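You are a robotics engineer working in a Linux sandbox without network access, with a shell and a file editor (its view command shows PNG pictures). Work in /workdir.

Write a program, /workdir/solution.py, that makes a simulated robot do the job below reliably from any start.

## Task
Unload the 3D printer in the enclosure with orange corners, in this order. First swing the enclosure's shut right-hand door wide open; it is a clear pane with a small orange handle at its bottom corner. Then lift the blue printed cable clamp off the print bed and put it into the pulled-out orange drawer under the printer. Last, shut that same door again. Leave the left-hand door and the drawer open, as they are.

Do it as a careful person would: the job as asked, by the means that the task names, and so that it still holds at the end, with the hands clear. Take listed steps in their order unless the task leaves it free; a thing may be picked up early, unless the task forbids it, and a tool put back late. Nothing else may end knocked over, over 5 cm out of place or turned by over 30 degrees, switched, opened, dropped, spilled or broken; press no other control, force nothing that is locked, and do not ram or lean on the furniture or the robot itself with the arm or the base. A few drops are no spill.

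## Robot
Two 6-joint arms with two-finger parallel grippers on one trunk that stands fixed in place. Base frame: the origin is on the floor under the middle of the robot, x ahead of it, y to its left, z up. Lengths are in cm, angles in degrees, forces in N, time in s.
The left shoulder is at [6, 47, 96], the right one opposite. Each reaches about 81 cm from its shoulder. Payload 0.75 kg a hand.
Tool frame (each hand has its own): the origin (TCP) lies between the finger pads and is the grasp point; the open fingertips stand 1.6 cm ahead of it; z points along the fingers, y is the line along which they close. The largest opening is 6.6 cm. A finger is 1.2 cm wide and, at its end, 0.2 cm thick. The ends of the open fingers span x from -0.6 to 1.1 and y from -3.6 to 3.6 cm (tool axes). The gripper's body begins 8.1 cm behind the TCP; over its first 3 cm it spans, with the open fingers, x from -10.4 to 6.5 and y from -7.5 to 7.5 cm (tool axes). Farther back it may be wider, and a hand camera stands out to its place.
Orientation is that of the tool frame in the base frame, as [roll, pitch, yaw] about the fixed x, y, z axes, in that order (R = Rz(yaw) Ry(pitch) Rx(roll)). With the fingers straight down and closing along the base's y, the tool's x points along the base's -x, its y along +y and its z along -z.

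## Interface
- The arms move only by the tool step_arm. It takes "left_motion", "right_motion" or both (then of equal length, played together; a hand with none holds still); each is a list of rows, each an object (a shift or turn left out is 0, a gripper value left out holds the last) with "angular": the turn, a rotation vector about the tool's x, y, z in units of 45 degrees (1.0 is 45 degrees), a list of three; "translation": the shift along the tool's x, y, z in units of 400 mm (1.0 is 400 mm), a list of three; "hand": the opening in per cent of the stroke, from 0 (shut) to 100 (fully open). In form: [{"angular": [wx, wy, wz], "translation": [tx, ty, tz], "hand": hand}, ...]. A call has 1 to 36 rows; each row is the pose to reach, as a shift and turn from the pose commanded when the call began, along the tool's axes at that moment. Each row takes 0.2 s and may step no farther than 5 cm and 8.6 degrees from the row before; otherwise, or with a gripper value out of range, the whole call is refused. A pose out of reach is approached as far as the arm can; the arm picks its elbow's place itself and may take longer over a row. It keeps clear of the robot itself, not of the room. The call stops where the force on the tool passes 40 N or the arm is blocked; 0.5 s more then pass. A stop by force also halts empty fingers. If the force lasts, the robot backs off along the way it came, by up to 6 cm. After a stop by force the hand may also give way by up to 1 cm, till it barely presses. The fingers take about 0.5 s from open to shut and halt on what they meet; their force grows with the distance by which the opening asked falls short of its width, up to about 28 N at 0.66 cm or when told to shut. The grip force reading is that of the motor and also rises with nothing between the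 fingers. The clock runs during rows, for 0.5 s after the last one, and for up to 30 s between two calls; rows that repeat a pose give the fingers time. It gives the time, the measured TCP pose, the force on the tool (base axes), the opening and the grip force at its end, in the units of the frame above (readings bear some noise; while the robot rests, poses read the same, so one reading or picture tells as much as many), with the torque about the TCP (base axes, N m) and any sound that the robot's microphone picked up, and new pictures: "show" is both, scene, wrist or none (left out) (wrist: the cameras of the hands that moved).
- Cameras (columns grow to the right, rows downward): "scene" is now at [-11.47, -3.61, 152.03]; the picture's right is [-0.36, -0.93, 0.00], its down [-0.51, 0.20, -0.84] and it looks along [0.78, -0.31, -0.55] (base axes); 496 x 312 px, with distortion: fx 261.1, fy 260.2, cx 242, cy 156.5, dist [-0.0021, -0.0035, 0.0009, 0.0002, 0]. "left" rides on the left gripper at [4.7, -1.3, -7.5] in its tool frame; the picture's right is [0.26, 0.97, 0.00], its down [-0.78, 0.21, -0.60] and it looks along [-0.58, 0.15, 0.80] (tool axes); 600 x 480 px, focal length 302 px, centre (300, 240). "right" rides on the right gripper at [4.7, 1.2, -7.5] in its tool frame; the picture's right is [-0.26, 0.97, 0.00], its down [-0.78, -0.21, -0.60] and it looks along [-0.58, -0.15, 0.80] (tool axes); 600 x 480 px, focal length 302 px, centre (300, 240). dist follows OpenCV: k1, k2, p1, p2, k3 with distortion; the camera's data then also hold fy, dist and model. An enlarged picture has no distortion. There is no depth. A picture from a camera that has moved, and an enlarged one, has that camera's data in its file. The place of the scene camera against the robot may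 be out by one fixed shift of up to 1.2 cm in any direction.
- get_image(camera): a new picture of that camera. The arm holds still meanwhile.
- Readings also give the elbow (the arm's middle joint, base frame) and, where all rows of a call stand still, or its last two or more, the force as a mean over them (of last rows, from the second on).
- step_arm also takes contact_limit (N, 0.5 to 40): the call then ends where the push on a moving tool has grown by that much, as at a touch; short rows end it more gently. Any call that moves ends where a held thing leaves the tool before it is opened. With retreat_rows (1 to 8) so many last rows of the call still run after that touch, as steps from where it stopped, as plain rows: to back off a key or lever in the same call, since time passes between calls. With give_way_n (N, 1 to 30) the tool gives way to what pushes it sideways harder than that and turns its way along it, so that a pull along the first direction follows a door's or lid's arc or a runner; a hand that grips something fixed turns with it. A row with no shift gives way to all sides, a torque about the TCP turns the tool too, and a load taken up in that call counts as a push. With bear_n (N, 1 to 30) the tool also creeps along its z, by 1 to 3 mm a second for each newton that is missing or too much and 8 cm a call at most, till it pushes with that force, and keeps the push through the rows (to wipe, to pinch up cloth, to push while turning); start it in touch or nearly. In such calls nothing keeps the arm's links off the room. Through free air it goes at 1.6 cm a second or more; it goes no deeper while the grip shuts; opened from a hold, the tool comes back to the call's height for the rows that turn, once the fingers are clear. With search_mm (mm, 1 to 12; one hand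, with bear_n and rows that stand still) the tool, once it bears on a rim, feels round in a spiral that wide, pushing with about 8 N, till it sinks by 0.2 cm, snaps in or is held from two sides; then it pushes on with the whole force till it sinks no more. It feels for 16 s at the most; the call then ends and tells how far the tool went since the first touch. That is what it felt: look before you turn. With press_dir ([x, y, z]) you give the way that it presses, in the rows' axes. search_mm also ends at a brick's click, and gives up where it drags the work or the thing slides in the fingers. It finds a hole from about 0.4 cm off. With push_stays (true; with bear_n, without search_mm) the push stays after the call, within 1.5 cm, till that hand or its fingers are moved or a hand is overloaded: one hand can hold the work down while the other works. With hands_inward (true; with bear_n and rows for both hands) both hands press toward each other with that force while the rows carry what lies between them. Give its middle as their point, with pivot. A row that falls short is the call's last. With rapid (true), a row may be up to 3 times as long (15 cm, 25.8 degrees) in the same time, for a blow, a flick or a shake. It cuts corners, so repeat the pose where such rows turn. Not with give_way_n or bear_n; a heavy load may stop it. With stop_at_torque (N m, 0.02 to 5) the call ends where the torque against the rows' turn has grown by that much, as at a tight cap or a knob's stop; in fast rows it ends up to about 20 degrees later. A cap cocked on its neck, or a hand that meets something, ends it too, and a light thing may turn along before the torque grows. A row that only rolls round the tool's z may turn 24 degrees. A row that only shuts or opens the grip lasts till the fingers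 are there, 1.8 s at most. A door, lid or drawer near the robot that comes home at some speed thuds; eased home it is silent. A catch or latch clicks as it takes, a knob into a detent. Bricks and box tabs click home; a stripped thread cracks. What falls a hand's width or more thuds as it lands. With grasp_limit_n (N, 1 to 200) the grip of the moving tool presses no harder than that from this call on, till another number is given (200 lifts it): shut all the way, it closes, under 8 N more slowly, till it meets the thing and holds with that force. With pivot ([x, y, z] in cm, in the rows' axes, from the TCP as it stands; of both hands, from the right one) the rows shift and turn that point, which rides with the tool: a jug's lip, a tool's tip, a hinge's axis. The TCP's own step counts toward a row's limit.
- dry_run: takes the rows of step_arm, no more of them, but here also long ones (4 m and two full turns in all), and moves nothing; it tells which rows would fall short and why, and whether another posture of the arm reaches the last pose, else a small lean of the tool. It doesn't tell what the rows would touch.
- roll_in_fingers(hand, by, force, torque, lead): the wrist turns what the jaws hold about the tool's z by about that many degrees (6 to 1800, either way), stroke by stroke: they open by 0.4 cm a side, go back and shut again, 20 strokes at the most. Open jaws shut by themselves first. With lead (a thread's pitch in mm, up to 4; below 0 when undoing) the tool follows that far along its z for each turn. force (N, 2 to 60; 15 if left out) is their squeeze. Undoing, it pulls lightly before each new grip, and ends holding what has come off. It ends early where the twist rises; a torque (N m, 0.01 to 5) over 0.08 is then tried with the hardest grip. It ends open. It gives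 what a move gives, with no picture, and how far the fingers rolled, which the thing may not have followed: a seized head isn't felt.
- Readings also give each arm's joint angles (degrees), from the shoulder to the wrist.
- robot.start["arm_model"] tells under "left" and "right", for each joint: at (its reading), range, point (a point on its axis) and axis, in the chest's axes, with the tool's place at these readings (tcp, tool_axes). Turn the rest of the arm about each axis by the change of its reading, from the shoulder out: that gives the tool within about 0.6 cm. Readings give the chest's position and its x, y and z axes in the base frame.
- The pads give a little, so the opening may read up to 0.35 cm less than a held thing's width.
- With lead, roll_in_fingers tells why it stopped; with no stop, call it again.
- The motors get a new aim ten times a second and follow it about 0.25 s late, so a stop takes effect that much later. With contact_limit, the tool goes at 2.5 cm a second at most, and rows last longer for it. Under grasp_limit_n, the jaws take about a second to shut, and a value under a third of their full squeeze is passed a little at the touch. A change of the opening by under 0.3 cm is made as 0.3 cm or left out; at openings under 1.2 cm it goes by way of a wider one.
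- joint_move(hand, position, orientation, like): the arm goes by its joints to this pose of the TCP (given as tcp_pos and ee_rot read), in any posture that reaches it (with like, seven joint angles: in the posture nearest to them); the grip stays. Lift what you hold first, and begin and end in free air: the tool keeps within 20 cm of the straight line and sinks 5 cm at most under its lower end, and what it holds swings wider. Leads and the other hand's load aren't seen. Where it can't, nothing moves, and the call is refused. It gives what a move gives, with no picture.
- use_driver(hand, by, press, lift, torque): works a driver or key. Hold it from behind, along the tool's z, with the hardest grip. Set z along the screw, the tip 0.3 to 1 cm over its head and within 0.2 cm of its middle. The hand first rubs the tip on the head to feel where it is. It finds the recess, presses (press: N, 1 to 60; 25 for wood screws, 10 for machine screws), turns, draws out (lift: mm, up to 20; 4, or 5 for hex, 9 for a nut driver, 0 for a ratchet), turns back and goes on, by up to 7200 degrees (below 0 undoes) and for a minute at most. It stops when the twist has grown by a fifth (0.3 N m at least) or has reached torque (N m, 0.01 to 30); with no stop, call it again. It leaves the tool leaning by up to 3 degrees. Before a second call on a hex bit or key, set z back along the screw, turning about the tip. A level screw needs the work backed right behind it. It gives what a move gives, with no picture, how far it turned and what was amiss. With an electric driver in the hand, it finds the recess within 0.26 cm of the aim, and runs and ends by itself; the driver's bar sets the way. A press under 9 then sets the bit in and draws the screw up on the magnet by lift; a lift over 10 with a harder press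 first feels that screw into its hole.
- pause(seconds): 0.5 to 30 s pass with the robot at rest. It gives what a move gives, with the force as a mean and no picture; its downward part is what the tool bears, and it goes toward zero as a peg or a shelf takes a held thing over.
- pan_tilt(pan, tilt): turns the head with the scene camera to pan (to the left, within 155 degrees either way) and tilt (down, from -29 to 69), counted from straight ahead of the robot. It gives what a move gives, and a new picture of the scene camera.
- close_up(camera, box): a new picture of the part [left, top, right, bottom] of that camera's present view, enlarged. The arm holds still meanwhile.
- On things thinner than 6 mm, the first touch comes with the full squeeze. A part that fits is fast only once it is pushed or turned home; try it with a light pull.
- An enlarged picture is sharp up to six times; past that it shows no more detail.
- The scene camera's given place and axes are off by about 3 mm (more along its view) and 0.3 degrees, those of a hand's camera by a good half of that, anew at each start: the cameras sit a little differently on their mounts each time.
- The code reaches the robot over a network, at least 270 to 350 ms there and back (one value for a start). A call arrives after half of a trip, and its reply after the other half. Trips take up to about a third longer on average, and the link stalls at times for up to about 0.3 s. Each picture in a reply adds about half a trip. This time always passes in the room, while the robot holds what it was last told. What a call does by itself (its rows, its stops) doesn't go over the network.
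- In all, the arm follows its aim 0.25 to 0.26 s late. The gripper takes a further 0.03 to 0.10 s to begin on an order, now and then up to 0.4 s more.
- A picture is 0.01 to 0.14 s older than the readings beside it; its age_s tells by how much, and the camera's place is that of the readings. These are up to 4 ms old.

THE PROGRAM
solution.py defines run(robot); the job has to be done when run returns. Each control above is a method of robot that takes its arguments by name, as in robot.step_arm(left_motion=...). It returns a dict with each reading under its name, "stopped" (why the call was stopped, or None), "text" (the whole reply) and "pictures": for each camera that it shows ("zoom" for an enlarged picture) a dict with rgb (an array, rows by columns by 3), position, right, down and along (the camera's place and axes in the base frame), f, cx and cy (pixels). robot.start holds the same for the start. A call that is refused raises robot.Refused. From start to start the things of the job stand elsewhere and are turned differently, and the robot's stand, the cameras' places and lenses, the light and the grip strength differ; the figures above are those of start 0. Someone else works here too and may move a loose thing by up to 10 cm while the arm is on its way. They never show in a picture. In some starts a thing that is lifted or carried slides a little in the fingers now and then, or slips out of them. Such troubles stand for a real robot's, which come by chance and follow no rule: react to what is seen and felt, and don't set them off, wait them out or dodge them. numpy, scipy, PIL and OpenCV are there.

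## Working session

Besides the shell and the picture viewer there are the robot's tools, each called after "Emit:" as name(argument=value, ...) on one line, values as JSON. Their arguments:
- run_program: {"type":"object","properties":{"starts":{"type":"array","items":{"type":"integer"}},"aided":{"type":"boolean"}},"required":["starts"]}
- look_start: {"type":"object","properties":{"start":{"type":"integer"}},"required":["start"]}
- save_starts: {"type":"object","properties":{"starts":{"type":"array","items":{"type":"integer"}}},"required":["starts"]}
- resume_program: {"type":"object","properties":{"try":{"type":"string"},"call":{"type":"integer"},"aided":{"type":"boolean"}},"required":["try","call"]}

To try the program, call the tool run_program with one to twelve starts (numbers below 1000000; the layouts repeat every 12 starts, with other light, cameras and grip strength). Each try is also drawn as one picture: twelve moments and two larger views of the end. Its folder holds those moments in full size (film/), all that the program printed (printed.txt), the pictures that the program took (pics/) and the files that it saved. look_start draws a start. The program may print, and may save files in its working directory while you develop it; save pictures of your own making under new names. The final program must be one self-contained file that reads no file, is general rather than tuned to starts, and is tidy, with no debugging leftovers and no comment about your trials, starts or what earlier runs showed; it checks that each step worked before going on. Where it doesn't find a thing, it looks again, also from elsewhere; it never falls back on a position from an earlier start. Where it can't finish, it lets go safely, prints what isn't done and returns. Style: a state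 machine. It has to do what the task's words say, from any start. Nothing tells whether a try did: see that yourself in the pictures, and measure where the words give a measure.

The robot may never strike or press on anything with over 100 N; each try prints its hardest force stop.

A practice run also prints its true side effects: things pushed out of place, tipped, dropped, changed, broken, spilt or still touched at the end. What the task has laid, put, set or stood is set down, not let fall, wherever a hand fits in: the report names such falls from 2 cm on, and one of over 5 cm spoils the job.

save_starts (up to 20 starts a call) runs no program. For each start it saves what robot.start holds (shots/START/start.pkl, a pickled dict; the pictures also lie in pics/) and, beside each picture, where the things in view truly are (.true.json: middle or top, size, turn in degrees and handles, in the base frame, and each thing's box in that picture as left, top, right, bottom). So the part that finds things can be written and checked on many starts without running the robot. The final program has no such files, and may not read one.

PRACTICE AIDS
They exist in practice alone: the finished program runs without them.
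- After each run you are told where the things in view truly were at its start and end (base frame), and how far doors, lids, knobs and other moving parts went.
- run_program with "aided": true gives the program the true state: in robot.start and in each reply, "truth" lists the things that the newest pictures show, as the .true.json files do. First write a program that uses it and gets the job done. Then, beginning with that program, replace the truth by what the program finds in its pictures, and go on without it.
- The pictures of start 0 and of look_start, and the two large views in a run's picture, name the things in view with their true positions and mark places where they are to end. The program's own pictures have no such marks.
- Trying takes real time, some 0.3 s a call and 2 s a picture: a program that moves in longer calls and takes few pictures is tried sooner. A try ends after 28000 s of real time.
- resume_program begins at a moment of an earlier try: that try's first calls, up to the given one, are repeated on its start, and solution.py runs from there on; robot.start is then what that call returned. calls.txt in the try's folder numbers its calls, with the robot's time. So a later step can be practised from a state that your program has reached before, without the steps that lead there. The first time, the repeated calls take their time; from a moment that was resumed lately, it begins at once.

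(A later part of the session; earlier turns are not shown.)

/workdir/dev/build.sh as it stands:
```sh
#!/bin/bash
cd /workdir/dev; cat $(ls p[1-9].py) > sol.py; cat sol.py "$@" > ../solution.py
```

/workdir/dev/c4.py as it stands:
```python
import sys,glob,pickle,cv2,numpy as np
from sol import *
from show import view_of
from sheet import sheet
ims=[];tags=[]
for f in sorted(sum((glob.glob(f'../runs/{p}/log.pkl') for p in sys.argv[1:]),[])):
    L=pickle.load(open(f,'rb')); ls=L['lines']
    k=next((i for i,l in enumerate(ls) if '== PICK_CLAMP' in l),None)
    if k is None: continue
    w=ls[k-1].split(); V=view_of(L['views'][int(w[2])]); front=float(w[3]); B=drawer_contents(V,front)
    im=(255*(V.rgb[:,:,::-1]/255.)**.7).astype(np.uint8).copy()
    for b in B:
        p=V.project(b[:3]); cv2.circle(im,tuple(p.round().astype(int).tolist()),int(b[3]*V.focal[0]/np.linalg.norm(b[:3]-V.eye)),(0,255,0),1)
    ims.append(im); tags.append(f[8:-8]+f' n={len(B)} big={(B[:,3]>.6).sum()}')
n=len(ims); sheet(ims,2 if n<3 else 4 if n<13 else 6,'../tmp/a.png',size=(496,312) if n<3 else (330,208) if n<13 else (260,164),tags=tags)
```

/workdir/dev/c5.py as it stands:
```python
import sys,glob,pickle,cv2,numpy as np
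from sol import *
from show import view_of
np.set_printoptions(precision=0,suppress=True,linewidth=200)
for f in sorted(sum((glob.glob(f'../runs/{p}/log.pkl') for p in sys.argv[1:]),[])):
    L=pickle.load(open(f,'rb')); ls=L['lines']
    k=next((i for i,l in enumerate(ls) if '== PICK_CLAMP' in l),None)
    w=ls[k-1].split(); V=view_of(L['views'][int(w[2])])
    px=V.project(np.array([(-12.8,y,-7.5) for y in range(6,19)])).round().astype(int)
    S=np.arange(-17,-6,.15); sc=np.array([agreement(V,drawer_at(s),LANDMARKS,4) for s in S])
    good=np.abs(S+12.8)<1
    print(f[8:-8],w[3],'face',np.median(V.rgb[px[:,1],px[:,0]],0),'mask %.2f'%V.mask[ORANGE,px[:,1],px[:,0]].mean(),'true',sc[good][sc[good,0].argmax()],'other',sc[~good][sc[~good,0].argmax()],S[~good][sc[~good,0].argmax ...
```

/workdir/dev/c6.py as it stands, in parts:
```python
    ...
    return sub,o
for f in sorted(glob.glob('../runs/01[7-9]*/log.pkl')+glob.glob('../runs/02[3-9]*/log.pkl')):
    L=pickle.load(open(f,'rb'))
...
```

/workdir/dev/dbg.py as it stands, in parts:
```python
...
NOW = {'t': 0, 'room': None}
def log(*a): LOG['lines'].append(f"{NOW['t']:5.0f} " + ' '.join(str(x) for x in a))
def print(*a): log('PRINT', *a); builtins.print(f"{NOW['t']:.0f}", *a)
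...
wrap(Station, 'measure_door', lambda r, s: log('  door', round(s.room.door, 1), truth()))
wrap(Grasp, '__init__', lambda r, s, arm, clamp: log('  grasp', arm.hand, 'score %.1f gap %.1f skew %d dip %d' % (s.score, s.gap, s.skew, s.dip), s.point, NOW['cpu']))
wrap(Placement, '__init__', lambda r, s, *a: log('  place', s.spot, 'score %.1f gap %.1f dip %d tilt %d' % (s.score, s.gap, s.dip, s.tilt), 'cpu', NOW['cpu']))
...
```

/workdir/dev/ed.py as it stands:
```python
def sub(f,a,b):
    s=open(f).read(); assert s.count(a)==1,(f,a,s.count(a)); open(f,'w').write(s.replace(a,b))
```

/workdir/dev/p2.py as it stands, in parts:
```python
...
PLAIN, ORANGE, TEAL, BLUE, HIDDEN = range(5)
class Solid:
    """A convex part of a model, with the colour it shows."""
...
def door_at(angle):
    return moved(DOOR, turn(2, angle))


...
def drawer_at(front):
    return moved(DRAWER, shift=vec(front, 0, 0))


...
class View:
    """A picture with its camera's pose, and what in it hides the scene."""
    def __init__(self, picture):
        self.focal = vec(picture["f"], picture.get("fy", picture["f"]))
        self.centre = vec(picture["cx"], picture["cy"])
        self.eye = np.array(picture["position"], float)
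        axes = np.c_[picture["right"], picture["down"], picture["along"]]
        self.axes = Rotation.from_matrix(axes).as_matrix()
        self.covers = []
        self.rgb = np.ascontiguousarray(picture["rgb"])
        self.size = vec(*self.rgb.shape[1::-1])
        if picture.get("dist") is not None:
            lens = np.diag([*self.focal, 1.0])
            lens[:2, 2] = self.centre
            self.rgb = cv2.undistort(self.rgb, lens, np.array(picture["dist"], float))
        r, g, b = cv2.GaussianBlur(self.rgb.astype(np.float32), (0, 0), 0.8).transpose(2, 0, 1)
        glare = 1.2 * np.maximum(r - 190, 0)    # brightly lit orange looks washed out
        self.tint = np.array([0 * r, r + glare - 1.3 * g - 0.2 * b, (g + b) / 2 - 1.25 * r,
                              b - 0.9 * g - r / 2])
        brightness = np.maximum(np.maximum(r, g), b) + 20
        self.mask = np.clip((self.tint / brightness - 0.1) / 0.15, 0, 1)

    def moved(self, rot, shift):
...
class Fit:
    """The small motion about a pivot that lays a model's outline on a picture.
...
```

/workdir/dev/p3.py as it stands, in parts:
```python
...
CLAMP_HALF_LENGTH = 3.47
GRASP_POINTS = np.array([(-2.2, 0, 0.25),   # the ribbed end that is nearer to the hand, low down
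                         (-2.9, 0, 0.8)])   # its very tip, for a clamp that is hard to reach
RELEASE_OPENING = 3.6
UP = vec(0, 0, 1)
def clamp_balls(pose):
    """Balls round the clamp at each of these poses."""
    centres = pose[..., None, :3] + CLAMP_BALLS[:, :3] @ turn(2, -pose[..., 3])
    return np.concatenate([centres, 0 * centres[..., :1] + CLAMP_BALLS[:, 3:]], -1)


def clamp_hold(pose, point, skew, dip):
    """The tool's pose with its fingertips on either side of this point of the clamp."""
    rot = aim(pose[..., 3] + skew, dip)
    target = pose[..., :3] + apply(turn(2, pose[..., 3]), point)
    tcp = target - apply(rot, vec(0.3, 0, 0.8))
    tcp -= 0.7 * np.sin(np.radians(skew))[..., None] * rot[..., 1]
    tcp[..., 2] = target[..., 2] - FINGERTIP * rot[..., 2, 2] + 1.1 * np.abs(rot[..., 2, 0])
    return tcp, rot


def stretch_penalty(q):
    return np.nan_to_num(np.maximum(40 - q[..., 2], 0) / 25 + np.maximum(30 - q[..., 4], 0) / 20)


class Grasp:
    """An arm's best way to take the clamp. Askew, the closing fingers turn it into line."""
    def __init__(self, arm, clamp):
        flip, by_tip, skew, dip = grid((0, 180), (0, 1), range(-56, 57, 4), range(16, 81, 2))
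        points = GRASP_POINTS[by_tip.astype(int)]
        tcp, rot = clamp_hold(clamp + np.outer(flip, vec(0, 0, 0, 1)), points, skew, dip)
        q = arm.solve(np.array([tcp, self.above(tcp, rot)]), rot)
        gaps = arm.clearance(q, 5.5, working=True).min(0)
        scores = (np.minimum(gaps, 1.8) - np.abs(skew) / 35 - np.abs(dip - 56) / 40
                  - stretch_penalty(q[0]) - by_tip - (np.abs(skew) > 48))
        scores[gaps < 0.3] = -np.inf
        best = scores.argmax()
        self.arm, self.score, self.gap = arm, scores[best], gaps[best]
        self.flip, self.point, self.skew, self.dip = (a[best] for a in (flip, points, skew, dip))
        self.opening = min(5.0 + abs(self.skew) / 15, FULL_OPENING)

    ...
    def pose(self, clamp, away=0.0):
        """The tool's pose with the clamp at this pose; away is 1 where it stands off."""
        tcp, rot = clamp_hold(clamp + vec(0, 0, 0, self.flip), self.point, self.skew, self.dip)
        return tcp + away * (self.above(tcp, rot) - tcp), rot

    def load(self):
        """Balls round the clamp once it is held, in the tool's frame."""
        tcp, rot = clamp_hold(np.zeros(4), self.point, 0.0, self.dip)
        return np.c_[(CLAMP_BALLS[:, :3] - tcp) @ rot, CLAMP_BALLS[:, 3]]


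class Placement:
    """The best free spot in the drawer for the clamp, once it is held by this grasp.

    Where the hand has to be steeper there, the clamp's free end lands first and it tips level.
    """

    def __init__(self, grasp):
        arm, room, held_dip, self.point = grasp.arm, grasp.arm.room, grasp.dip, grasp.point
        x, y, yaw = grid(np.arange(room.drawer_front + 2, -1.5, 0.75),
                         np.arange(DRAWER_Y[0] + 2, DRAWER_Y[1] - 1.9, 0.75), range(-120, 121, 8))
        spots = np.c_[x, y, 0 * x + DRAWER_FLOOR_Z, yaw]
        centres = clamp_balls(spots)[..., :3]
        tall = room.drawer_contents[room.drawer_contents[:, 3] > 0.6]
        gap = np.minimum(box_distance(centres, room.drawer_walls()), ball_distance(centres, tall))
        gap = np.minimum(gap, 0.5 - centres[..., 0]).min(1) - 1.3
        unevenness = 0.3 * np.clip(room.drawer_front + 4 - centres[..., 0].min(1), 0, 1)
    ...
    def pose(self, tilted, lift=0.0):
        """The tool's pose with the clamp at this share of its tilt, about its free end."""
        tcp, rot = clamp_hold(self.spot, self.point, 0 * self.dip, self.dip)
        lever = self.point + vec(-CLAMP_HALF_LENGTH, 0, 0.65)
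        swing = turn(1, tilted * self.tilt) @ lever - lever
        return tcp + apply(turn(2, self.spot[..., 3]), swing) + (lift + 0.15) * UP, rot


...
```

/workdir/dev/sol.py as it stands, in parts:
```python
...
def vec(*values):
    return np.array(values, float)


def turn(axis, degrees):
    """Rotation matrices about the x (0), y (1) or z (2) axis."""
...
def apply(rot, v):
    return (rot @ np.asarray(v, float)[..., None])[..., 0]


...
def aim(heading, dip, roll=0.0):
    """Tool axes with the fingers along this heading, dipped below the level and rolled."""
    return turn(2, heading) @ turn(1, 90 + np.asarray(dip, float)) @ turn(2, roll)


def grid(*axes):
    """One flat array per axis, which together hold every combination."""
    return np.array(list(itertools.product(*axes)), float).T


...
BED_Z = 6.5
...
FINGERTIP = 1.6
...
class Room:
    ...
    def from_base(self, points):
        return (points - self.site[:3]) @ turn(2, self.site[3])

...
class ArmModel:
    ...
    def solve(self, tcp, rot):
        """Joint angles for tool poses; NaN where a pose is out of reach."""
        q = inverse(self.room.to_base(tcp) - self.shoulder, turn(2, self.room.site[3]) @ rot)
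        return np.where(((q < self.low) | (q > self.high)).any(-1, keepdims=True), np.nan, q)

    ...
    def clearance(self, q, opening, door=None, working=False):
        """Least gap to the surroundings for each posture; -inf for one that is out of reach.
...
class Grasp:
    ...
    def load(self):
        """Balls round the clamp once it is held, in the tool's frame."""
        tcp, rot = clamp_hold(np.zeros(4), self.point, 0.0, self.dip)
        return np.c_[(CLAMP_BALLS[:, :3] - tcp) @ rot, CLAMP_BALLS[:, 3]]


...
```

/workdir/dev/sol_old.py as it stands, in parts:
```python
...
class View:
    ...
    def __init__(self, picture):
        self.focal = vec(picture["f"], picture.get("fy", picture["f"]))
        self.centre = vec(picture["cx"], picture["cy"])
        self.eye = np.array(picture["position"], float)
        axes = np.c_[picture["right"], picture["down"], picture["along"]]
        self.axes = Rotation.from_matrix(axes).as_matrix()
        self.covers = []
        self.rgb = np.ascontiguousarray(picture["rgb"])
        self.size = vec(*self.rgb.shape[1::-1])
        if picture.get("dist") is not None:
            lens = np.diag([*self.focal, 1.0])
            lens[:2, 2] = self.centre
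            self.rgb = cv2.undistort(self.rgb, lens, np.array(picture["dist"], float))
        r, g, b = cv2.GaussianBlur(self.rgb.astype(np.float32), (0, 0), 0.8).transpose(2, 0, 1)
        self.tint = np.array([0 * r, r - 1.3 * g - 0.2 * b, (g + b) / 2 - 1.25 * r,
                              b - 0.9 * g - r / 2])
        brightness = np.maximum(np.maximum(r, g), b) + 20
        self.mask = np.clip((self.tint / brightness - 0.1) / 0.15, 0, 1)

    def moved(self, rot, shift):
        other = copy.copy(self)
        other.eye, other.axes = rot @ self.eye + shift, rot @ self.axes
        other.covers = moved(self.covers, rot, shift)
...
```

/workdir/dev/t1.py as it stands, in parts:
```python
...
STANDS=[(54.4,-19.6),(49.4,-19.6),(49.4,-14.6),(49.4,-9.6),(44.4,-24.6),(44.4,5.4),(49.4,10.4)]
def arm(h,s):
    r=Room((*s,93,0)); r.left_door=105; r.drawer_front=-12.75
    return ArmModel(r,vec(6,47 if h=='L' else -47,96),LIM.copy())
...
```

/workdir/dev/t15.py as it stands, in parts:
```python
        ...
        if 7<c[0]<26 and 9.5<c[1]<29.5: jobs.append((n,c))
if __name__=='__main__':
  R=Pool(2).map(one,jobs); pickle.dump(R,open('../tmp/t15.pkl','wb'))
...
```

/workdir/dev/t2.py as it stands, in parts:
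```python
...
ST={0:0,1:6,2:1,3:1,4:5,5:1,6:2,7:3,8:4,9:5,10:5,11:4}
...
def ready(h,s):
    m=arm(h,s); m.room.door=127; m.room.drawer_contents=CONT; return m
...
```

View /workdir/tmp/a.png

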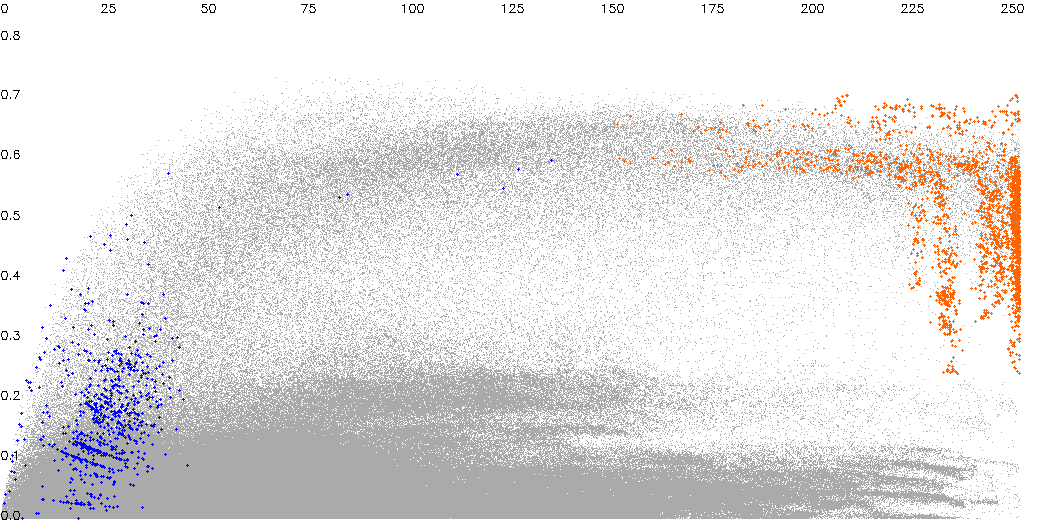

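```bash
cd /workdir/dev; python - <<'E'
from ed import sub
sub('p2.py',"""        glare = 1.2 * np.maximum(r - 190, 0)    # brightly lit orange looks washed out
        self.tint = np.array([0 * r, r + glare - 1.3 * g - 0.2 * b, (g + b) / 2 - 1.25 * r,
                              b - 0.9 * g - r / 2])
        brightness = np.maximum(np.maximum(r, g), b) + 20
        self.mask = np.clip((self.tint / brightness - 0.1) / 0.15, 0, 1)
""","""        self.tint = np.array([0 * r, r - 1.3 * g - 0.2 * b, (g + b) / 2 - 1.25 * r,
                              b - 0.9 * g - r / 2])
        self.tint[ORANGE] += np.clip(2 * (r - 200), 0, 75)  # bright light washes orange out,
        brightness = np.maximum(np.maximum(r, g), b) + 20
        purity = self.tint / brightness
        purity[ORANGE] -= 7 / brightness                    # and makes the dark round it glow
        self.mask = np.clip((purity - 0.1) / 0.15, 0, 1)
""")
E
./build.sh dbg.py; python c5.py 017_* 018_* 019_* 023_* | sed 's/face.*mask//' | paste - - ; python c4.py 017_* 018_* 019_* 023_*; cat > c7.py <<'E'
# refit logged fits with old and new masks
import sys,glob,pickle,cv2,numpy as np,sol,sol_old
from multiprocessing import Pool
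def mk(m,v):
    rgb=cv2.imdecode(v['jpg'],1)[:,:,::-1]
    w=m.View(dict(rgb=rgb,f=v['focal'][0],fy=v['focal'][1],cx=v['centre'][0],cy=v['centre'][1],position=v['eye'],right=v['axes'][:,0],down=v['axes'][:,1],along=v['axes'][:,2]))
    w.covers=[m.Solid(p,m.HIDDEN) for p in v['covers']]; return w
def one(f):
    L=pickle.load(open(f,'rb')); ls=L['lines']; out=[]
    for i,l in enumerate(ls):
        if ' calib' in l and 'fit' in ls[i-1] and not any('WIDEN' in x for x in ls[:i]):
            v=L['views'][int(ls[i-1].split()[2])]; r=[]
            for m in (sol_old,sol):
                w=mk(m,v); F=m.Fit(w,m.LANDMARKS+m.drawer_at(-12.75)+m.door_at(0),w.eye+8*w.axes[:,2],np.repeat((.6,1.5),3),search=False); r+=[F.support,F.share,np.linalg.norm(F.motion[:3])]
            out.append(r)
    return out
if __name__=='__main__':
    np.set_printoptions(precision=2,suppress=True)
    R=np.array(sum(Pool(2).map(one,sorted(glob.glob('../runs/01[7-9]*/log.pkl')+glob.glob('../runs/023*/log.pkl'))),[]))
    print(len(R)); print(np.percentile(R,[0,10,50,90,100],axis=0))
E
python c7.py
```

```text
017_start0 -13.01  1.00 true [226. 246.] other [134. 252.] -13.9	017_start4 -12.72  1.00 true [168. 186.] other [ 86. 198.] -17.0
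017_start5 -12.87  1.00 true [211. 240.] other [123. 246.] -13.9	017_start6 -12.88  1.00 true [225. 239.] other [131. 248.] -14.0
017_start7 -12.81  1.00 true [185. 224.] other [117. 238.] -14.0	017_start8 -12.74  1.00 true [223. 231.] other [125. 194.] -16.0
018_start1 -12.73  1.00 true [176. 184.] other [ 93. 202.] -17.0	018_start10 -12.75  1.00 true [175. 183.] other [ 94. 198.] -17.0
018_start11 -12.95  1.00 true [201. 228.] other [121. 237.] -13.9	018_start2 -12.74  1.00 true [221. 234.] other [126. 243.] -13.9
018_start3 -12.84  1.00 true [229. 239.] other [129. 248.] -13.9	018_start9 -12.75  1.00 true [176. 185.] other [ 95. 200.] -17.0
019_start11 -12.95  1.00 true [202. 228.] other [122. 237.] -13.9	019_start12 -13.06  1.00 true [193. 242.] other [130. 251.] -13.9
019_start14 -12.86  1.00 true [215. 242.] other [129. 249.] -13.9	019_start15 -12.86  1.00 true [215. 238.] other [126. 245.] -13.9
019_start17 -12.75  1.00 true [218. 242.] other [124. 249.] -13.9	019_start18 -13.09  1.00 true [197. 234.] other [126. 243.] -14.2
019_start19 -12.86  1.00 true [216. 223.] other [130. 235.] -13.9	019_start20 -13.03  1.00 true [208. 228.] other [123. 246.] -14.8
023_start24 -12.87  1.00 true [222. 242.] other [133. 251.] -13.9	023_start29 -6.05  1.00 true [170. 229.] other [130. 223.] -11.6
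023_start31 -12.82  1.00 true [214. 228.] other [130. 236.] -13.9	023_start32 -12.92  1.00 true [207. 225.] other [121. 198.] -16.6
72
[[100.     0.71   0.01  96.     0.66   0.01]
 [110.2    0.81   0.02 113.     0.83   0.02]
 [137.5    0.89   0.04 136.     0.9    0.05]
 [193.     0.97   0.09 194.9    0.98   0.11]
 [209.     0.99   0.19 215.     0.99   0.17]]
```

View /workdir/tmp/a.png

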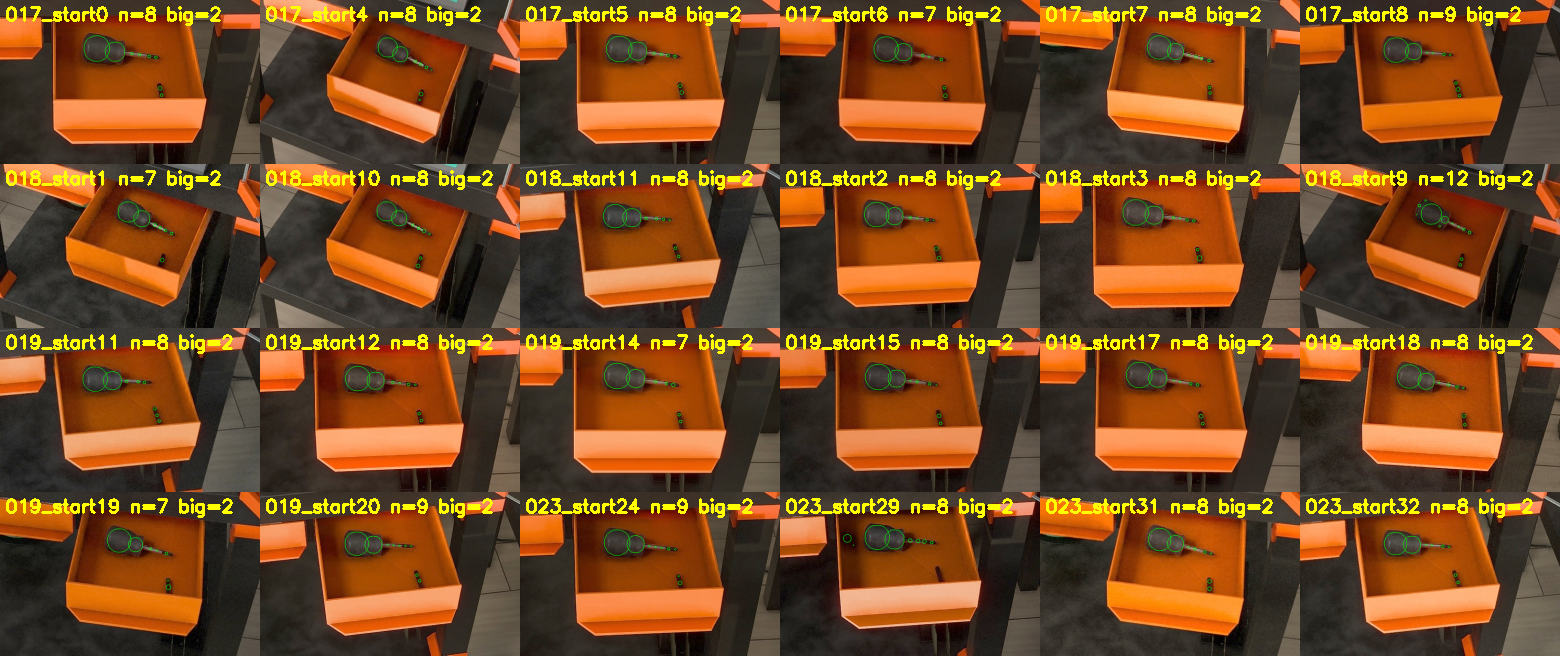

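```bash
cd /workdir/dev; python - <<'E'
from ed import sub
sub('p3.py',"""GRASP_POINTS = np.array([(-2.2, 0, 0.25),   # the ribbed end that is nearer to the hand, low down
                         (-2.9, 0, 0.8)])   # its very tip, for a clamp that is hard to reach
""","""GRASP_POINT = vec(-2.2, 0, 0)   # the clamp is taken by the ribbed end that is nearer to the hand
""")
sub('p3.py','''def clamp_hold(pose, point, skew, dip):
    """The tool's pose with its fingertips on either side of this point of the clamp."""
    rot = aim(pose[..., 3] + skew, dip)
    target = pose[..., :3] + apply(turn(2, pose[..., 3]), point)
    tcp = target - apply(rot, vec(0.3, 0, 0.8))
    tcp -= 0.7 * np.sin(np.radians(skew))[..., None] * rot[..., 1]
    tcp[..., 2] = target[..., 2] - FINGERTIP * rot[..., 2, 2] + 1.1 * np.abs(rot[..., 2, 0])
    return tcp, rot
''','''def clamp_hold(pose, skew, dip):
    """The tool's pose with its fingertips beside the clamp's end, just off what it stands on."""
    rot = aim(pose[..., 3] + skew, dip)
    tcp = pose[..., :3] + apply(turn(2, pose[..., 3]), GRASP_POINT) - apply(rot, vec(0.3, 0, 0.8))
    tcp -= 0.7 * np.sin(np.radians(skew))[..., None] * rot[..., 1]
    tcp[..., 2] = pose[..., 2] + 0.25 - FINGERTIP * rot[..., 2, 2] + 1.1 * np.abs(rot[..., 2, 0])
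    return tcp, rot
''')
sub('p3.py','''        flip, by_tip, skew, dip = grid((0, 180), (0, 1), range(-56, 57, 4), range(16, 81, 2))
        points = GRASP_POINTS[by_tip.astype(int)]
        tcp, rot = clamp_hold(clamp + np.outer(flip, vec(0, 0, 0, 1)), points, skew, dip)
''','''        flip, skew, dip = grid((0, 180), range(-48, 49, 4), range(20, 81, 2))
        tcp, rot = clamp_hold(clamp + np.outer(flip, vec(0, 0, 0, 1)), skew, dip)
''')
sub('p3.py','''                  - stretch_penalty(q[0]) - by_tip - (np.abs(skew) > 48))
''','''                  - stretch_penalty(q[0]))
''')
sub('p3.py','''        self.flip, self.point, self.skew, self.dip = (a[best] for a in (flip, points, skew, dip))
''','''        self.flip, self.skew, self.dip = flip[best], skew[best], dip[best]
''')
sub('p3.py',"clamp_hold(clamp + vec(0, 0, 0, self.flip), self.point, self.skew, self.dip)","clamp_hold(clamp + vec(0, 0, 0, self.flip), self.skew, self.dip)")
sub('p3.py',"clamp_hold(np.zeros(4), self.point, 0.0, self.dip)","clamp_hold(np.zeros(4), 0.0, self.dip)")
sub('p3.py',"arm, room, held_dip, self.point = grasp.arm, grasp.arm.room, grasp.dip, grasp.point","arm, room, held_dip = grasp.arm, grasp.arm.room, grasp.dip")
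sub('p3.py','''        tcp, rot = clamp_hold(self.spot, self.point, 0 * self.dip, self.dip)
        lever = self.point + vec(-CLAMP_HALF_LENGTH, 0, 0.65)
''','''        tcp, rot = clamp_hold(self.spot, 0 * self.dip, self.dip)
        lever = GRASP_POINT + vec(-CLAMP_HALF_LENGTH, 0, 0.9)
''')
sub('dbg.py',", s.point, NOW['cpu']","")
sub('p3.py','''class Placement:
''','''class Rake:
    """An arm's best way to draw the clamp along the bed, with shut fingertips on one of its ends.

    The clamp trails the fingers, so it comes closer and turns to point at the arm.
    """

    def __init__(self, arm, clamp):
        end, heading, dip, roll = grid((-2.4, 2.4), range(-70, 71, 5), range(10, 51, 2),
                                       (-30, -15, 0, 15, 30))
        self.arm, self.end, self.rot = arm, end, aim(heading, dip, roll)
        homeward = (arm.room.from_base(arm.shoulder) - clamp[:3]) * vec(1, 1, 0)
        goal = clamp[:3] + 8.5 * homeward / np.linalg.norm(homeward)
        self.goal = np.clip(goal, (7, 10, BED_Z), (26, 29, BED_Z))
        way = [self.pose(clamp, 0, 2.5), self.pose(clamp, 0), self.pose(clamp, 1)]
        q = np.array([arm.solve(*pose) for pose in way])
        gaps = arm.clearance(q, 0.0, working=True).min(0)
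        scores = np.minimum(gaps, 1.8) - np.abs(roll) / 60 - stretch_penalty(q[0]) + dip / 60
        scores[gaps < 0.3] = -np.inf
        best = scores.argmax()
        self.score, self.end, self.rot = scores[best], end[best], self.rot[best]
        self.info = gaps[best], heading[best], dip[best], roll[best], q[0, best, 2]

    def pose(self, clamp, drawn, lift=0.0):
        """The tool's pose at this share of the stroke."""
        start = clamp[:3] + np.multiply.outer(self.end, turn(2, clamp[3])[:, 0])
        tip = start + np.multiply.outer(drawn, self.goal - start) + (1.4 + lift) * UP
        return tip - apply(self.rot, vec(1.1, 0, FINGERTIP)), self.rot


class Placement:
''')
E
./build.sh dbg.py; cat > t17.py <<'E'
from t2 import *
import pickle
from multiprocessing import Pool
R=[x[:2] for x in pickle.load(open('../tmp/t15_old.pkl','rb')) if x[3] is not None]+[(8,vec(20.1,27.3,6.5,143))]
def one(x):
    n,c=x; o=[]
    for h in 'LR':
        m=ready(h,STANDS[ST[n]]); m.room.clamp_balls=clamp_balls(c); r=Rake(m,c)
        d=(r.goal-c[:3])/np.linalg.norm(r.goal-c[:3]); after=vec(*(r.goal-2.4*d),np.degrees(np.arctan2(d[1],d[0]))); m.room.clamp_balls=clamp_balls(after)
        o.append((r.score,h,np.round(r.info,1).tolist(),after.round(),round(Grasp(m,after).score,1)))
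    return n,c[[0,1,3]].round(),max(o,key=lambda a:a[0])
if __name__=='__main__':
    for n,c,o in Pool(2).map(one,R): print(n,c,'%.1f'%o[0],*o[1:])
E
python t17.py
```

```text
0 [ 18.  23. -15.] -inf L [-inf, -70.0, 10.0, -30.0, nan] [ 13.  27.   6. 147.] -0.9
0 [ 14.  21. -15.] 0.8 L [1.1, -15.0, 22.0, -30.0, 34.5] [  9.  25.   6. 144.] 0.6
0 [ 16.  28. -15.] 0.0 L [0.6, 5.0, 20.0, -30.0, 30.1] [ 11.  29.   6. 174.] 0.9
0 [ 15.  28. -15.] 0.8 L [0.7, 0.0, 24.0, -15.0, 38.0] [ 10.  29.   6. 170.] 1.0
0 [ 15.  22. -15.] 0.4 L [0.7, -15.0, 20.0, -30.0, 35.6] [ 10.  25.   6. 145.] 0.4
0 [ 15.  29. -15.] 0.8 L [1.0, 5.0, 22.0, -30.0, 41.8] [  10.   29.    6. -178.] 1.3
0 [ 17.  19. -15.] -inf L [-inf, -70.0, 10.0, -30.0, nan] [ 12.  23.   6. 144.] -0.1
0 [ 18.  25. -15.] -inf L [-inf, -70.0, 10.0, -30.0, nan] [ 13.  28.   6. 148.] -0.5
0 [ 18.  23. -15.] -inf L [-inf, -70.0, 10.0, -30.0, nan] [ 13.  26.   6. 147.] -0.7
0 [ 15.  18. -15.] 0.9 R [1.3, 25.0, 22.0, 15.0, 26.9] [  10.   14.    6. -145.] 1.3
0 [ 17.  26. -15.] -inf L [-inf, -70.0, 10.0, -30.0, nan] [ 12.  28.   6. 156.] 0.4
0 [ 16.  22. -15.] -0.2 L [0.6, -10.0, 20.0, -30.0, 23.8] [ 11.  26.   6. 145.] 0.3
2 [ 17.  28. -18.] -inf L [-4.4, -70.0, 10.0, -30.0, 55.4] [ 12.  29.   6. 169.] -0.7
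2 [ 18.  27. -18.] -inf L [-4.9, -70.0, 10.0, -30.0, 48.3] [ 14.  28.   6. 162.] -inf
2 [ 14.  24. -18.] 0.8 L [0.5, 5.0, 24.0, 0.0, 37.8] [ 10.  28.   6. 146.] -0.3
2 [ 15.  28. -18.] 0.2 L [0.4, 15.0, 20.0, -30.0, 43.4] [ 10.  29.   6. 171.] 0.4
2 [ 13.  26. -18.] 1.2 L [0.8, 10.0, 24.0, 0.0, 41.9] [  9.  28.   6. 156.] 0.2
2 [ 17.  29. -18.] -inf L [-4.8, -70.0, 10.0, -30.0, 58.8] [ 12.  29.   6. 177.] -0.3
2 [ 13.  27. -18.] 1.3 L [0.9, 10.0, 22.0, 0.0, 50.3] [  9.  28.   6. 164.] 0.4
2 [ 14.  29. -18.] 0.8 L [0.4, 15.0, 22.0, 0.0, 49.0] [   9.   29.    6. -177.] 0.9
5 [ 14.  22. -37.] 2.0 R [1.9, 30.0, 26.0, 0.0, 34.7] [   9.   18.    6. -139.] 1.5
5 [ 13.  25. -37.] 1.3 L [0.9, 10.0, 24.0, 0.0, 41.0] [  9.  28.   6. 148.] -0.1
5 [ 14.  24. -37.] 0.5 L [0.3, 5.0, 24.0, 0.0, 35.7] [ 10.  27.   6. 143.] -0.3
5 [ 15.  21. -37.] 1.8 R [1.9, 30.0, 26.0, 15.0, 34.9] [  10.   17.    6. -140.] 1.3
5 [ 16.  28. -37.] -inf L [-4.8, -70.0, 10.0, -30.0, 60.4] [ 11.  29.   6. 173.] -0.0
6 [20. 17. 24.] -0.1 L [0.6, -15.0, 20.0, -30.0, 27.8] [ 15.  21.   6. 145.] -0.1
6 [16. 14. 24.] 1.3 L [1.4, -25.0, 26.0, -15.0, 33.7] [ 11.  18.   6. 141.] 0.7
7 [ 14.  29. 116.] 2.5 L [1.9, 25.0, 44.0, 0.0, 45.1] [   9.   29.    6. -177.] 1.8
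7 [ 19.  24. 116.] 2.3 L [1.7, 5.0, 34.0, 0.0, 41.3] [ 14.  27.   6. 152.] 0.7
7 [ 13.  29. 116.] 2.6 L [1.8, 25.0, 50.0, 0.0, 39.6] [  9.  29.   6. 178.] 1.8
7 [ 14.  27. 116.] 2.6 L [2.1, 20.0, 46.0, 0.0, 42.7] [  9.  28.   6. 167.] 1.6
8 [ 18.  26. 148.] 1.8 R [1.7, 35.0, 30.0, 15.0, 34.9] [  14.   22.    6. -139.] 1.5
8 [ 20.  27. 148.] 1.2 R [1.7, 30.0, 26.0, 30.0, 29.1] [  15.   23.    6. -140.] 1.3
8 [ 23.  25. 148.] 0.3 R [1.0, 25.0, 22.0, 30.0, 25.9] [  18.   21.    6. -143.] 0.9
8 [ 20.  26. 148.] 1.6 R [1.7, 30.0, 26.0, 30.0, 38.7] [  15.   22.    6. -140.] 1.3
8 [ 18.  26. 148.] 1.9 R [1.7, 35.0, 30.0, 15.0, 38.8] [  14.   22.    6. -140.] 1.4
8 [ 20.  27. 143.] 0.8 R [1.3, 30.0, 24.0, 30.0, 29.0] [  15.   23.    6. -140.] 1.3
```

```bash
cd /workdir/dev; ls; wc -l p*.py; cat build.sh; cat p6.py
```

```text
ba.pkl
build.sh
c1.py
c2.py
c3.py
c4.py
c5.py
c6.py
c7.py
d1.py
d2.py
d3.py
d4.py
dbg.py
e1.py
e2.py
e3.py
e4.py
e5.py
e6.py
e7.py
ed.py
f1.py
fits.pkl
g0.py
g1.py
g2.py
g3.py
g4.py
g5.py
g6.py
lib.py
mk.sh
model.py
old_p1.py
old_p5.py
p1.py
p2.py
p3.py
p4.py
p5.py
p6.py
sheet.py
show.py
sol.py
sol_old.py
t1.py
t10.py
t11.py
t12.py
t13.py
t14.py
t15.py
t16.py
t17.py
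t2.py
t3.py
t4.py
t5.py
t6.py
t7.py
t8.py
t9.py
vis.py
  284 p1.py
  398 p2.py
  300 p3.py
  299 p4.py
  118 p5.py
  260 p6.py
 1659 total
#!/bin/bash
cd /workdir/dev; cat $(ls p[1-9].py) > sol.py; cat sol.py "$@" > ../solution.py


# -------------------------------------------------------------------------------------- the job

SHUT_WITHIN, HANDOVER, WIDE_OPEN = 1.2, 60.0, 128.0     # angles of the door
HANDLE_WIDTHS, CLAMP_WIDTHS = (0.35, 2.2), (1.2, 4.4)   # what the gripper reads when it holds them


class State(enum.Enum):
    SURVEY = enum.auto()
    CHOOSE_STEP = enum.auto()
    PULL_DOOR = enum.auto()
    WIDEN_DOOR = enum.auto()
    FIND_CLAMP = enum.auto()
    PICK_CLAMP = enum.auto()
    STOW_CLAMP = enum.auto()
    SWING_BACK = enum.auto()
    PRESS_HOME = enum.auto()
    RECOVER = enum.auto()
    GIVE_UP = enum.auto()
    DONE = enum.auto()


class Job:
    """The state machine. Each state is a method that does its step and gives the next state."""

    MOST_VISITS = {State.SURVEY: 3, State.PULL_DOOR: 5, State.WIDEN_DOOR: 4, State.FIND_CLAMP: 10,
                   State.PICK_CLAMP: 7, State.STOW_CLAMP: 6, State.SWING_BACK: 4,
                   State.PRESS_HOME: 5, State.RECOVER: 14}

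    def __init__(self, robot):
        self.robot, self.station, self.room = robot, None, None
        self.visits = collections.Counter()
        self.opened = self.stowed = self.holding = False
        self.clamp = self.grasp = self.placement = None

    def step(self, state):
        self.visits[state] += 1
        if self.visits[state] > self.MOST_VISITS.get(state, np.inf):
            return State.GIVE_UP
        try:
            return getattr(self, state.name.lower())()
        except (Setback, self.robot.Refused) as trouble:
            print(f"Setback in {state.name}: {trouble}")
            return State.RECOVER if self.station else State.SURVEY

    def survey(self):
        self.station = Station(self.robot)
        self.room = self.station.room
        return State.CHOOSE_STEP

    def choose_step(self):
        door = self.room.door
        if self.stowed:
            if door > 0:
                return State.SWING_BACK if door > HANDOVER + 15 else State.PRESS_HOME
            self.station.rest(self.station.arm)
            print("Done: the clamp is in the drawer and the door is shut.")
            return State.DONE
        if door < (WIDE_OPEN - 8 if self.visits[State.WIDEN_DOOR] < 2 else 100):
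            return State.PULL_DOOR if door < HANDOVER - 15 else State.WIDEN_DOOR
        self.opened = True
        return State.FIND_CLAMP

    # The door

    def approach_door(self, hold, end, opening):
        """Plan a swing, and bring the hand to where it stands off the door."""
        swing = best_swing(self.station.arms, hold, self.room.door, end)
        arm = self.station.employ(swing.arm)
        arm.grip(opening)
        arm.go(arm.reach(*swing.pose(self.room.door, 1.0)))
        return arm, swing

    def swing_door(self, swing, end, pace):
        arm, start = swing.arm, self.room.door
        arc = arm.reach(*swing.pose(np.linspace(start, end, int(abs(end - start) / 3) + 2)[1:]))
        try:
            arm.follow([arm.q, *arc], pace, touching=True)
        finally:
            self.room.door = swing.hold.angle(*arm.pose(arm.q))

    def leave_door(self, swing):
        swing.arm.grip(swing.hold.opening)
        swing.arm.glide(*swing.pose(self.room.door, 1.0), pace=1.5, within=0.8)

    def pull_door(self):
        """Pinch the handle, draw the door out of its catch and swing it half open."""
        station, room = self.station, self.room
        arm, swing = self.approach_door(PINCH, HANDOVER, 4.0)
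        for away, opening in ((0.4, 4.0), (0.0, 2.6)):
            view = station.sight()
            if room.door > 0:
                room.door = refine_door(view, room.door, station.scenery())
            elif not station.sighted:
                raise Setback("the hand's camera does not make out the handle")
            arm.grip(opening)
            arm.glide(*swing.pose(room.door, away))
        arm.grip(0)
        if not arm.holds(HANDLE_WIDTHS):
            raise Setback("the fingers have missed the handle")
        if room.door < 3:
            self.undo_catch(arm)
        self.swing_door(swing, HANDOVER, 1.2)
        if not arm.holds(HANDLE_WIDTHS):
            raise Setback("the handle has slipped out of the fingers")
        self.leave_door(swing)
        station.measure_door()
        return State.CHOOSE_STEP

    def undo_catch(self, arm):
        """Pull harder and harder until the door gives."""
        start = PINCH.angle(*arm.pose(arm.q))
        for force in np.arange(6, 36, 2.5):
            arm.bear(arm.q, -force)
            gained = PINCH.angle(*arm.pose(arm.q)) - start
            if gained > 2.6:
                self.room.door += gained
                return
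        raise Setback("the door's catch does not give")

    def lead_door(self, end):
        """Take the pane's free edge loosely between the fingers and walk it round."""
        arm, swing = self.approach_door(CAGE, end, FULL_OPENING)
        arm.glide(*swing.pose(self.room.door), pace=1.5, within=0.8)
        arm.grip(2.8)
        self.swing_door(swing, end, 2.0)
        self.leave_door(swing)

    def widen_door(self):
        self.lead_door(WIDE_OPEN)
        self.station.rest(self.station.arm)
        self.station.measure_door()
        return State.CHOOSE_STEP

    def swing_back(self):
        self.lead_door(HANDOVER - 5)
        self.station.measure_door()
        return State.CHOOSE_STEP

    def press_home(self):
        """Push the door to with the fingertips, then press harder and harder until it clicks."""
        arm, swing = self.approach_door(PUSH, 0.0, 0.0)
        arm.glide(*swing.pose(self.room.door, 0.3), pace=1.5, within=0.8)
        if self.room.door > 10:
            self.swing_door(swing, 8.0, 2.0)
        clicks, home = arm.clicks, arm.reach(*swing.pose(0.0))
        self.swing_door(swing, 1.0, 0.5)
        for force in range(4, 35, 3):
            if arm.clicks > clicks:
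                break
            arm.bear(home, force)
        self.room.door = 0.0
        self.leave_door(swing)
        self.station.rest(arm)
        self.station.measure_door()
        return State.CHOOSE_STEP

    # The clamp

    def find_clamp(self):
        self.room.clamp_balls = NO_BALLS
        self.station.rest(self.station.arm)
        self.clamp = self.station.find_clamp()
        self.stowed = self.clamp[2] < DRAWER_FLOOR_Z + 2
        if self.stowed:
            return State.CHOOSE_STEP
        self.room.clamp_balls = clamp_balls(self.clamp)
        self.station.measure_drawer()
        return State.PICK_CLAMP

    def pick_clamp(self):
        station, room = self.station, self.room
        self.grasp = grasp = max((Grasp(arm, self.clamp) for arm in station.arms),
                                 key=lambda candidate: candidate.score)
        if not np.isfinite(grasp.score):
            raise Setback("neither hand can get at the clamp")
        self.placement = Placement(grasp)
        arm = station.employ(grasp.arm)
        arm.grip(grasp.opening)
        arm.go(arm.reach(*grasp.pose(self.clamp, 1.0)))
        for away in (0.45, 0.0):
            view = station.sight()
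            seen = refine_clamp(view, self.clamp, (0.6, 0.6, 0.6, 0.1, 0.1, 3), search=True)
            if clamp_overlap(view, seen) < 0.5 or np.linalg.norm((seen - self.clamp)[:3]) > 1.8:
                raise Setback("the clamp is no longer where it was")
            self.clamp = seen
            arm.glide(*grasp.pose(self.clamp, away), touching=away == 0)
        arm.grip(0)
        if not arm.holds(CLAMP_WIDTHS):
            raise Setback("the fingers have missed the clamp")
        self.holding, arm.load, room.clamp_balls = True, grasp.load(), NO_BALLS
        arm.glide(*grasp.pose(self.clamp, 1.0), within=0.8)
        return State.STOW_CLAMP

    def check_grip(self):
        if not self.station.arm.holds(CLAMP_WIDTHS):
            raise Setback("the clamp has slipped out of the fingers")

    def stow_clamp(self):
        """Carry the clamp over the drawer, lower it on to the floor and let go."""
        arm, placement = self.station.arm, self.placement
        self.check_grip()
        arm.go(arm.reach(*placement.pose(1, 6.5)))
        self.check_grip()
        self.station.sight()
        arm.glide(*placement.pose(1, 6.5))
        arm.glide(*placement.pose(1, 1.0))
        self.check_grip()
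        arc = [arm.reach(*placement.pose(tilted)) for tilted in np.linspace(1, 0, 5)]
        arm.follow([arm.q, *arc], 0.6, touching=True)
        self.let_go(arm.width + 1.0)
        arm.glide(*placement.pose(0, 6.5), within=0.8)
        return State.FIND_CLAMP

    def let_go(self, opening):
        self.station.arm.grip(opening)
        self.holding, self.station.arm.load = False, NO_BALLS

    # Trouble

    def back_off(self):
        """Open the fingers a little and draw them back out of whatever they are at."""
        arm = self.station.arm
        self.let_go(min(max(arm.opening, arm.width + 1.5), FULL_OPENING))
        if arm.clearance(arm.q[None], arm.opening)[0] < 1.5:
            tcp, rot = arm.pose(arm.q)
            arm.glide(tcp - 4 * rot[:, 2] + UP, rot, touching=True)

    def recover(self):
        if self.holding and self.station.arm.holds(CLAMP_WIDTHS):
            return State.STOW_CLAMP
        self.back_off()
        self.station.measure_door()
        if self.station.rest(self.station.arm):
            self.station.measure_door()
        return State.CHOOSE_STEP

    def give_up(self):
        """Set down what is held, take the hand clear and say what is left undone."""
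        if self.station:
            for action in (self.put_back, self.back_off, lambda: self.station.rest(self.station.arm)):
                with contextlib.suppress(Setback, self.robot.Refused):
                    action()
        steps = (("opening the door wide", self.opened), ("stowing the clamp", self.stowed),
                 ("shutting the door", False))
        print("Not done:", ", ".join(step for step, done in steps if not done))
        return State.DONE

    def put_back(self):
        if self.holding:
            arm = self.station.arm
            arm.go(arm.reach(*self.grasp.pose(self.clamp, 1.0)))
            arm.glide(*self.grasp.pose(self.clamp), touching=True)


def run(robot):
    job, state = Job(robot), State.SURVEY
    while state is not State.DONE:
        state = job.step(state)
```

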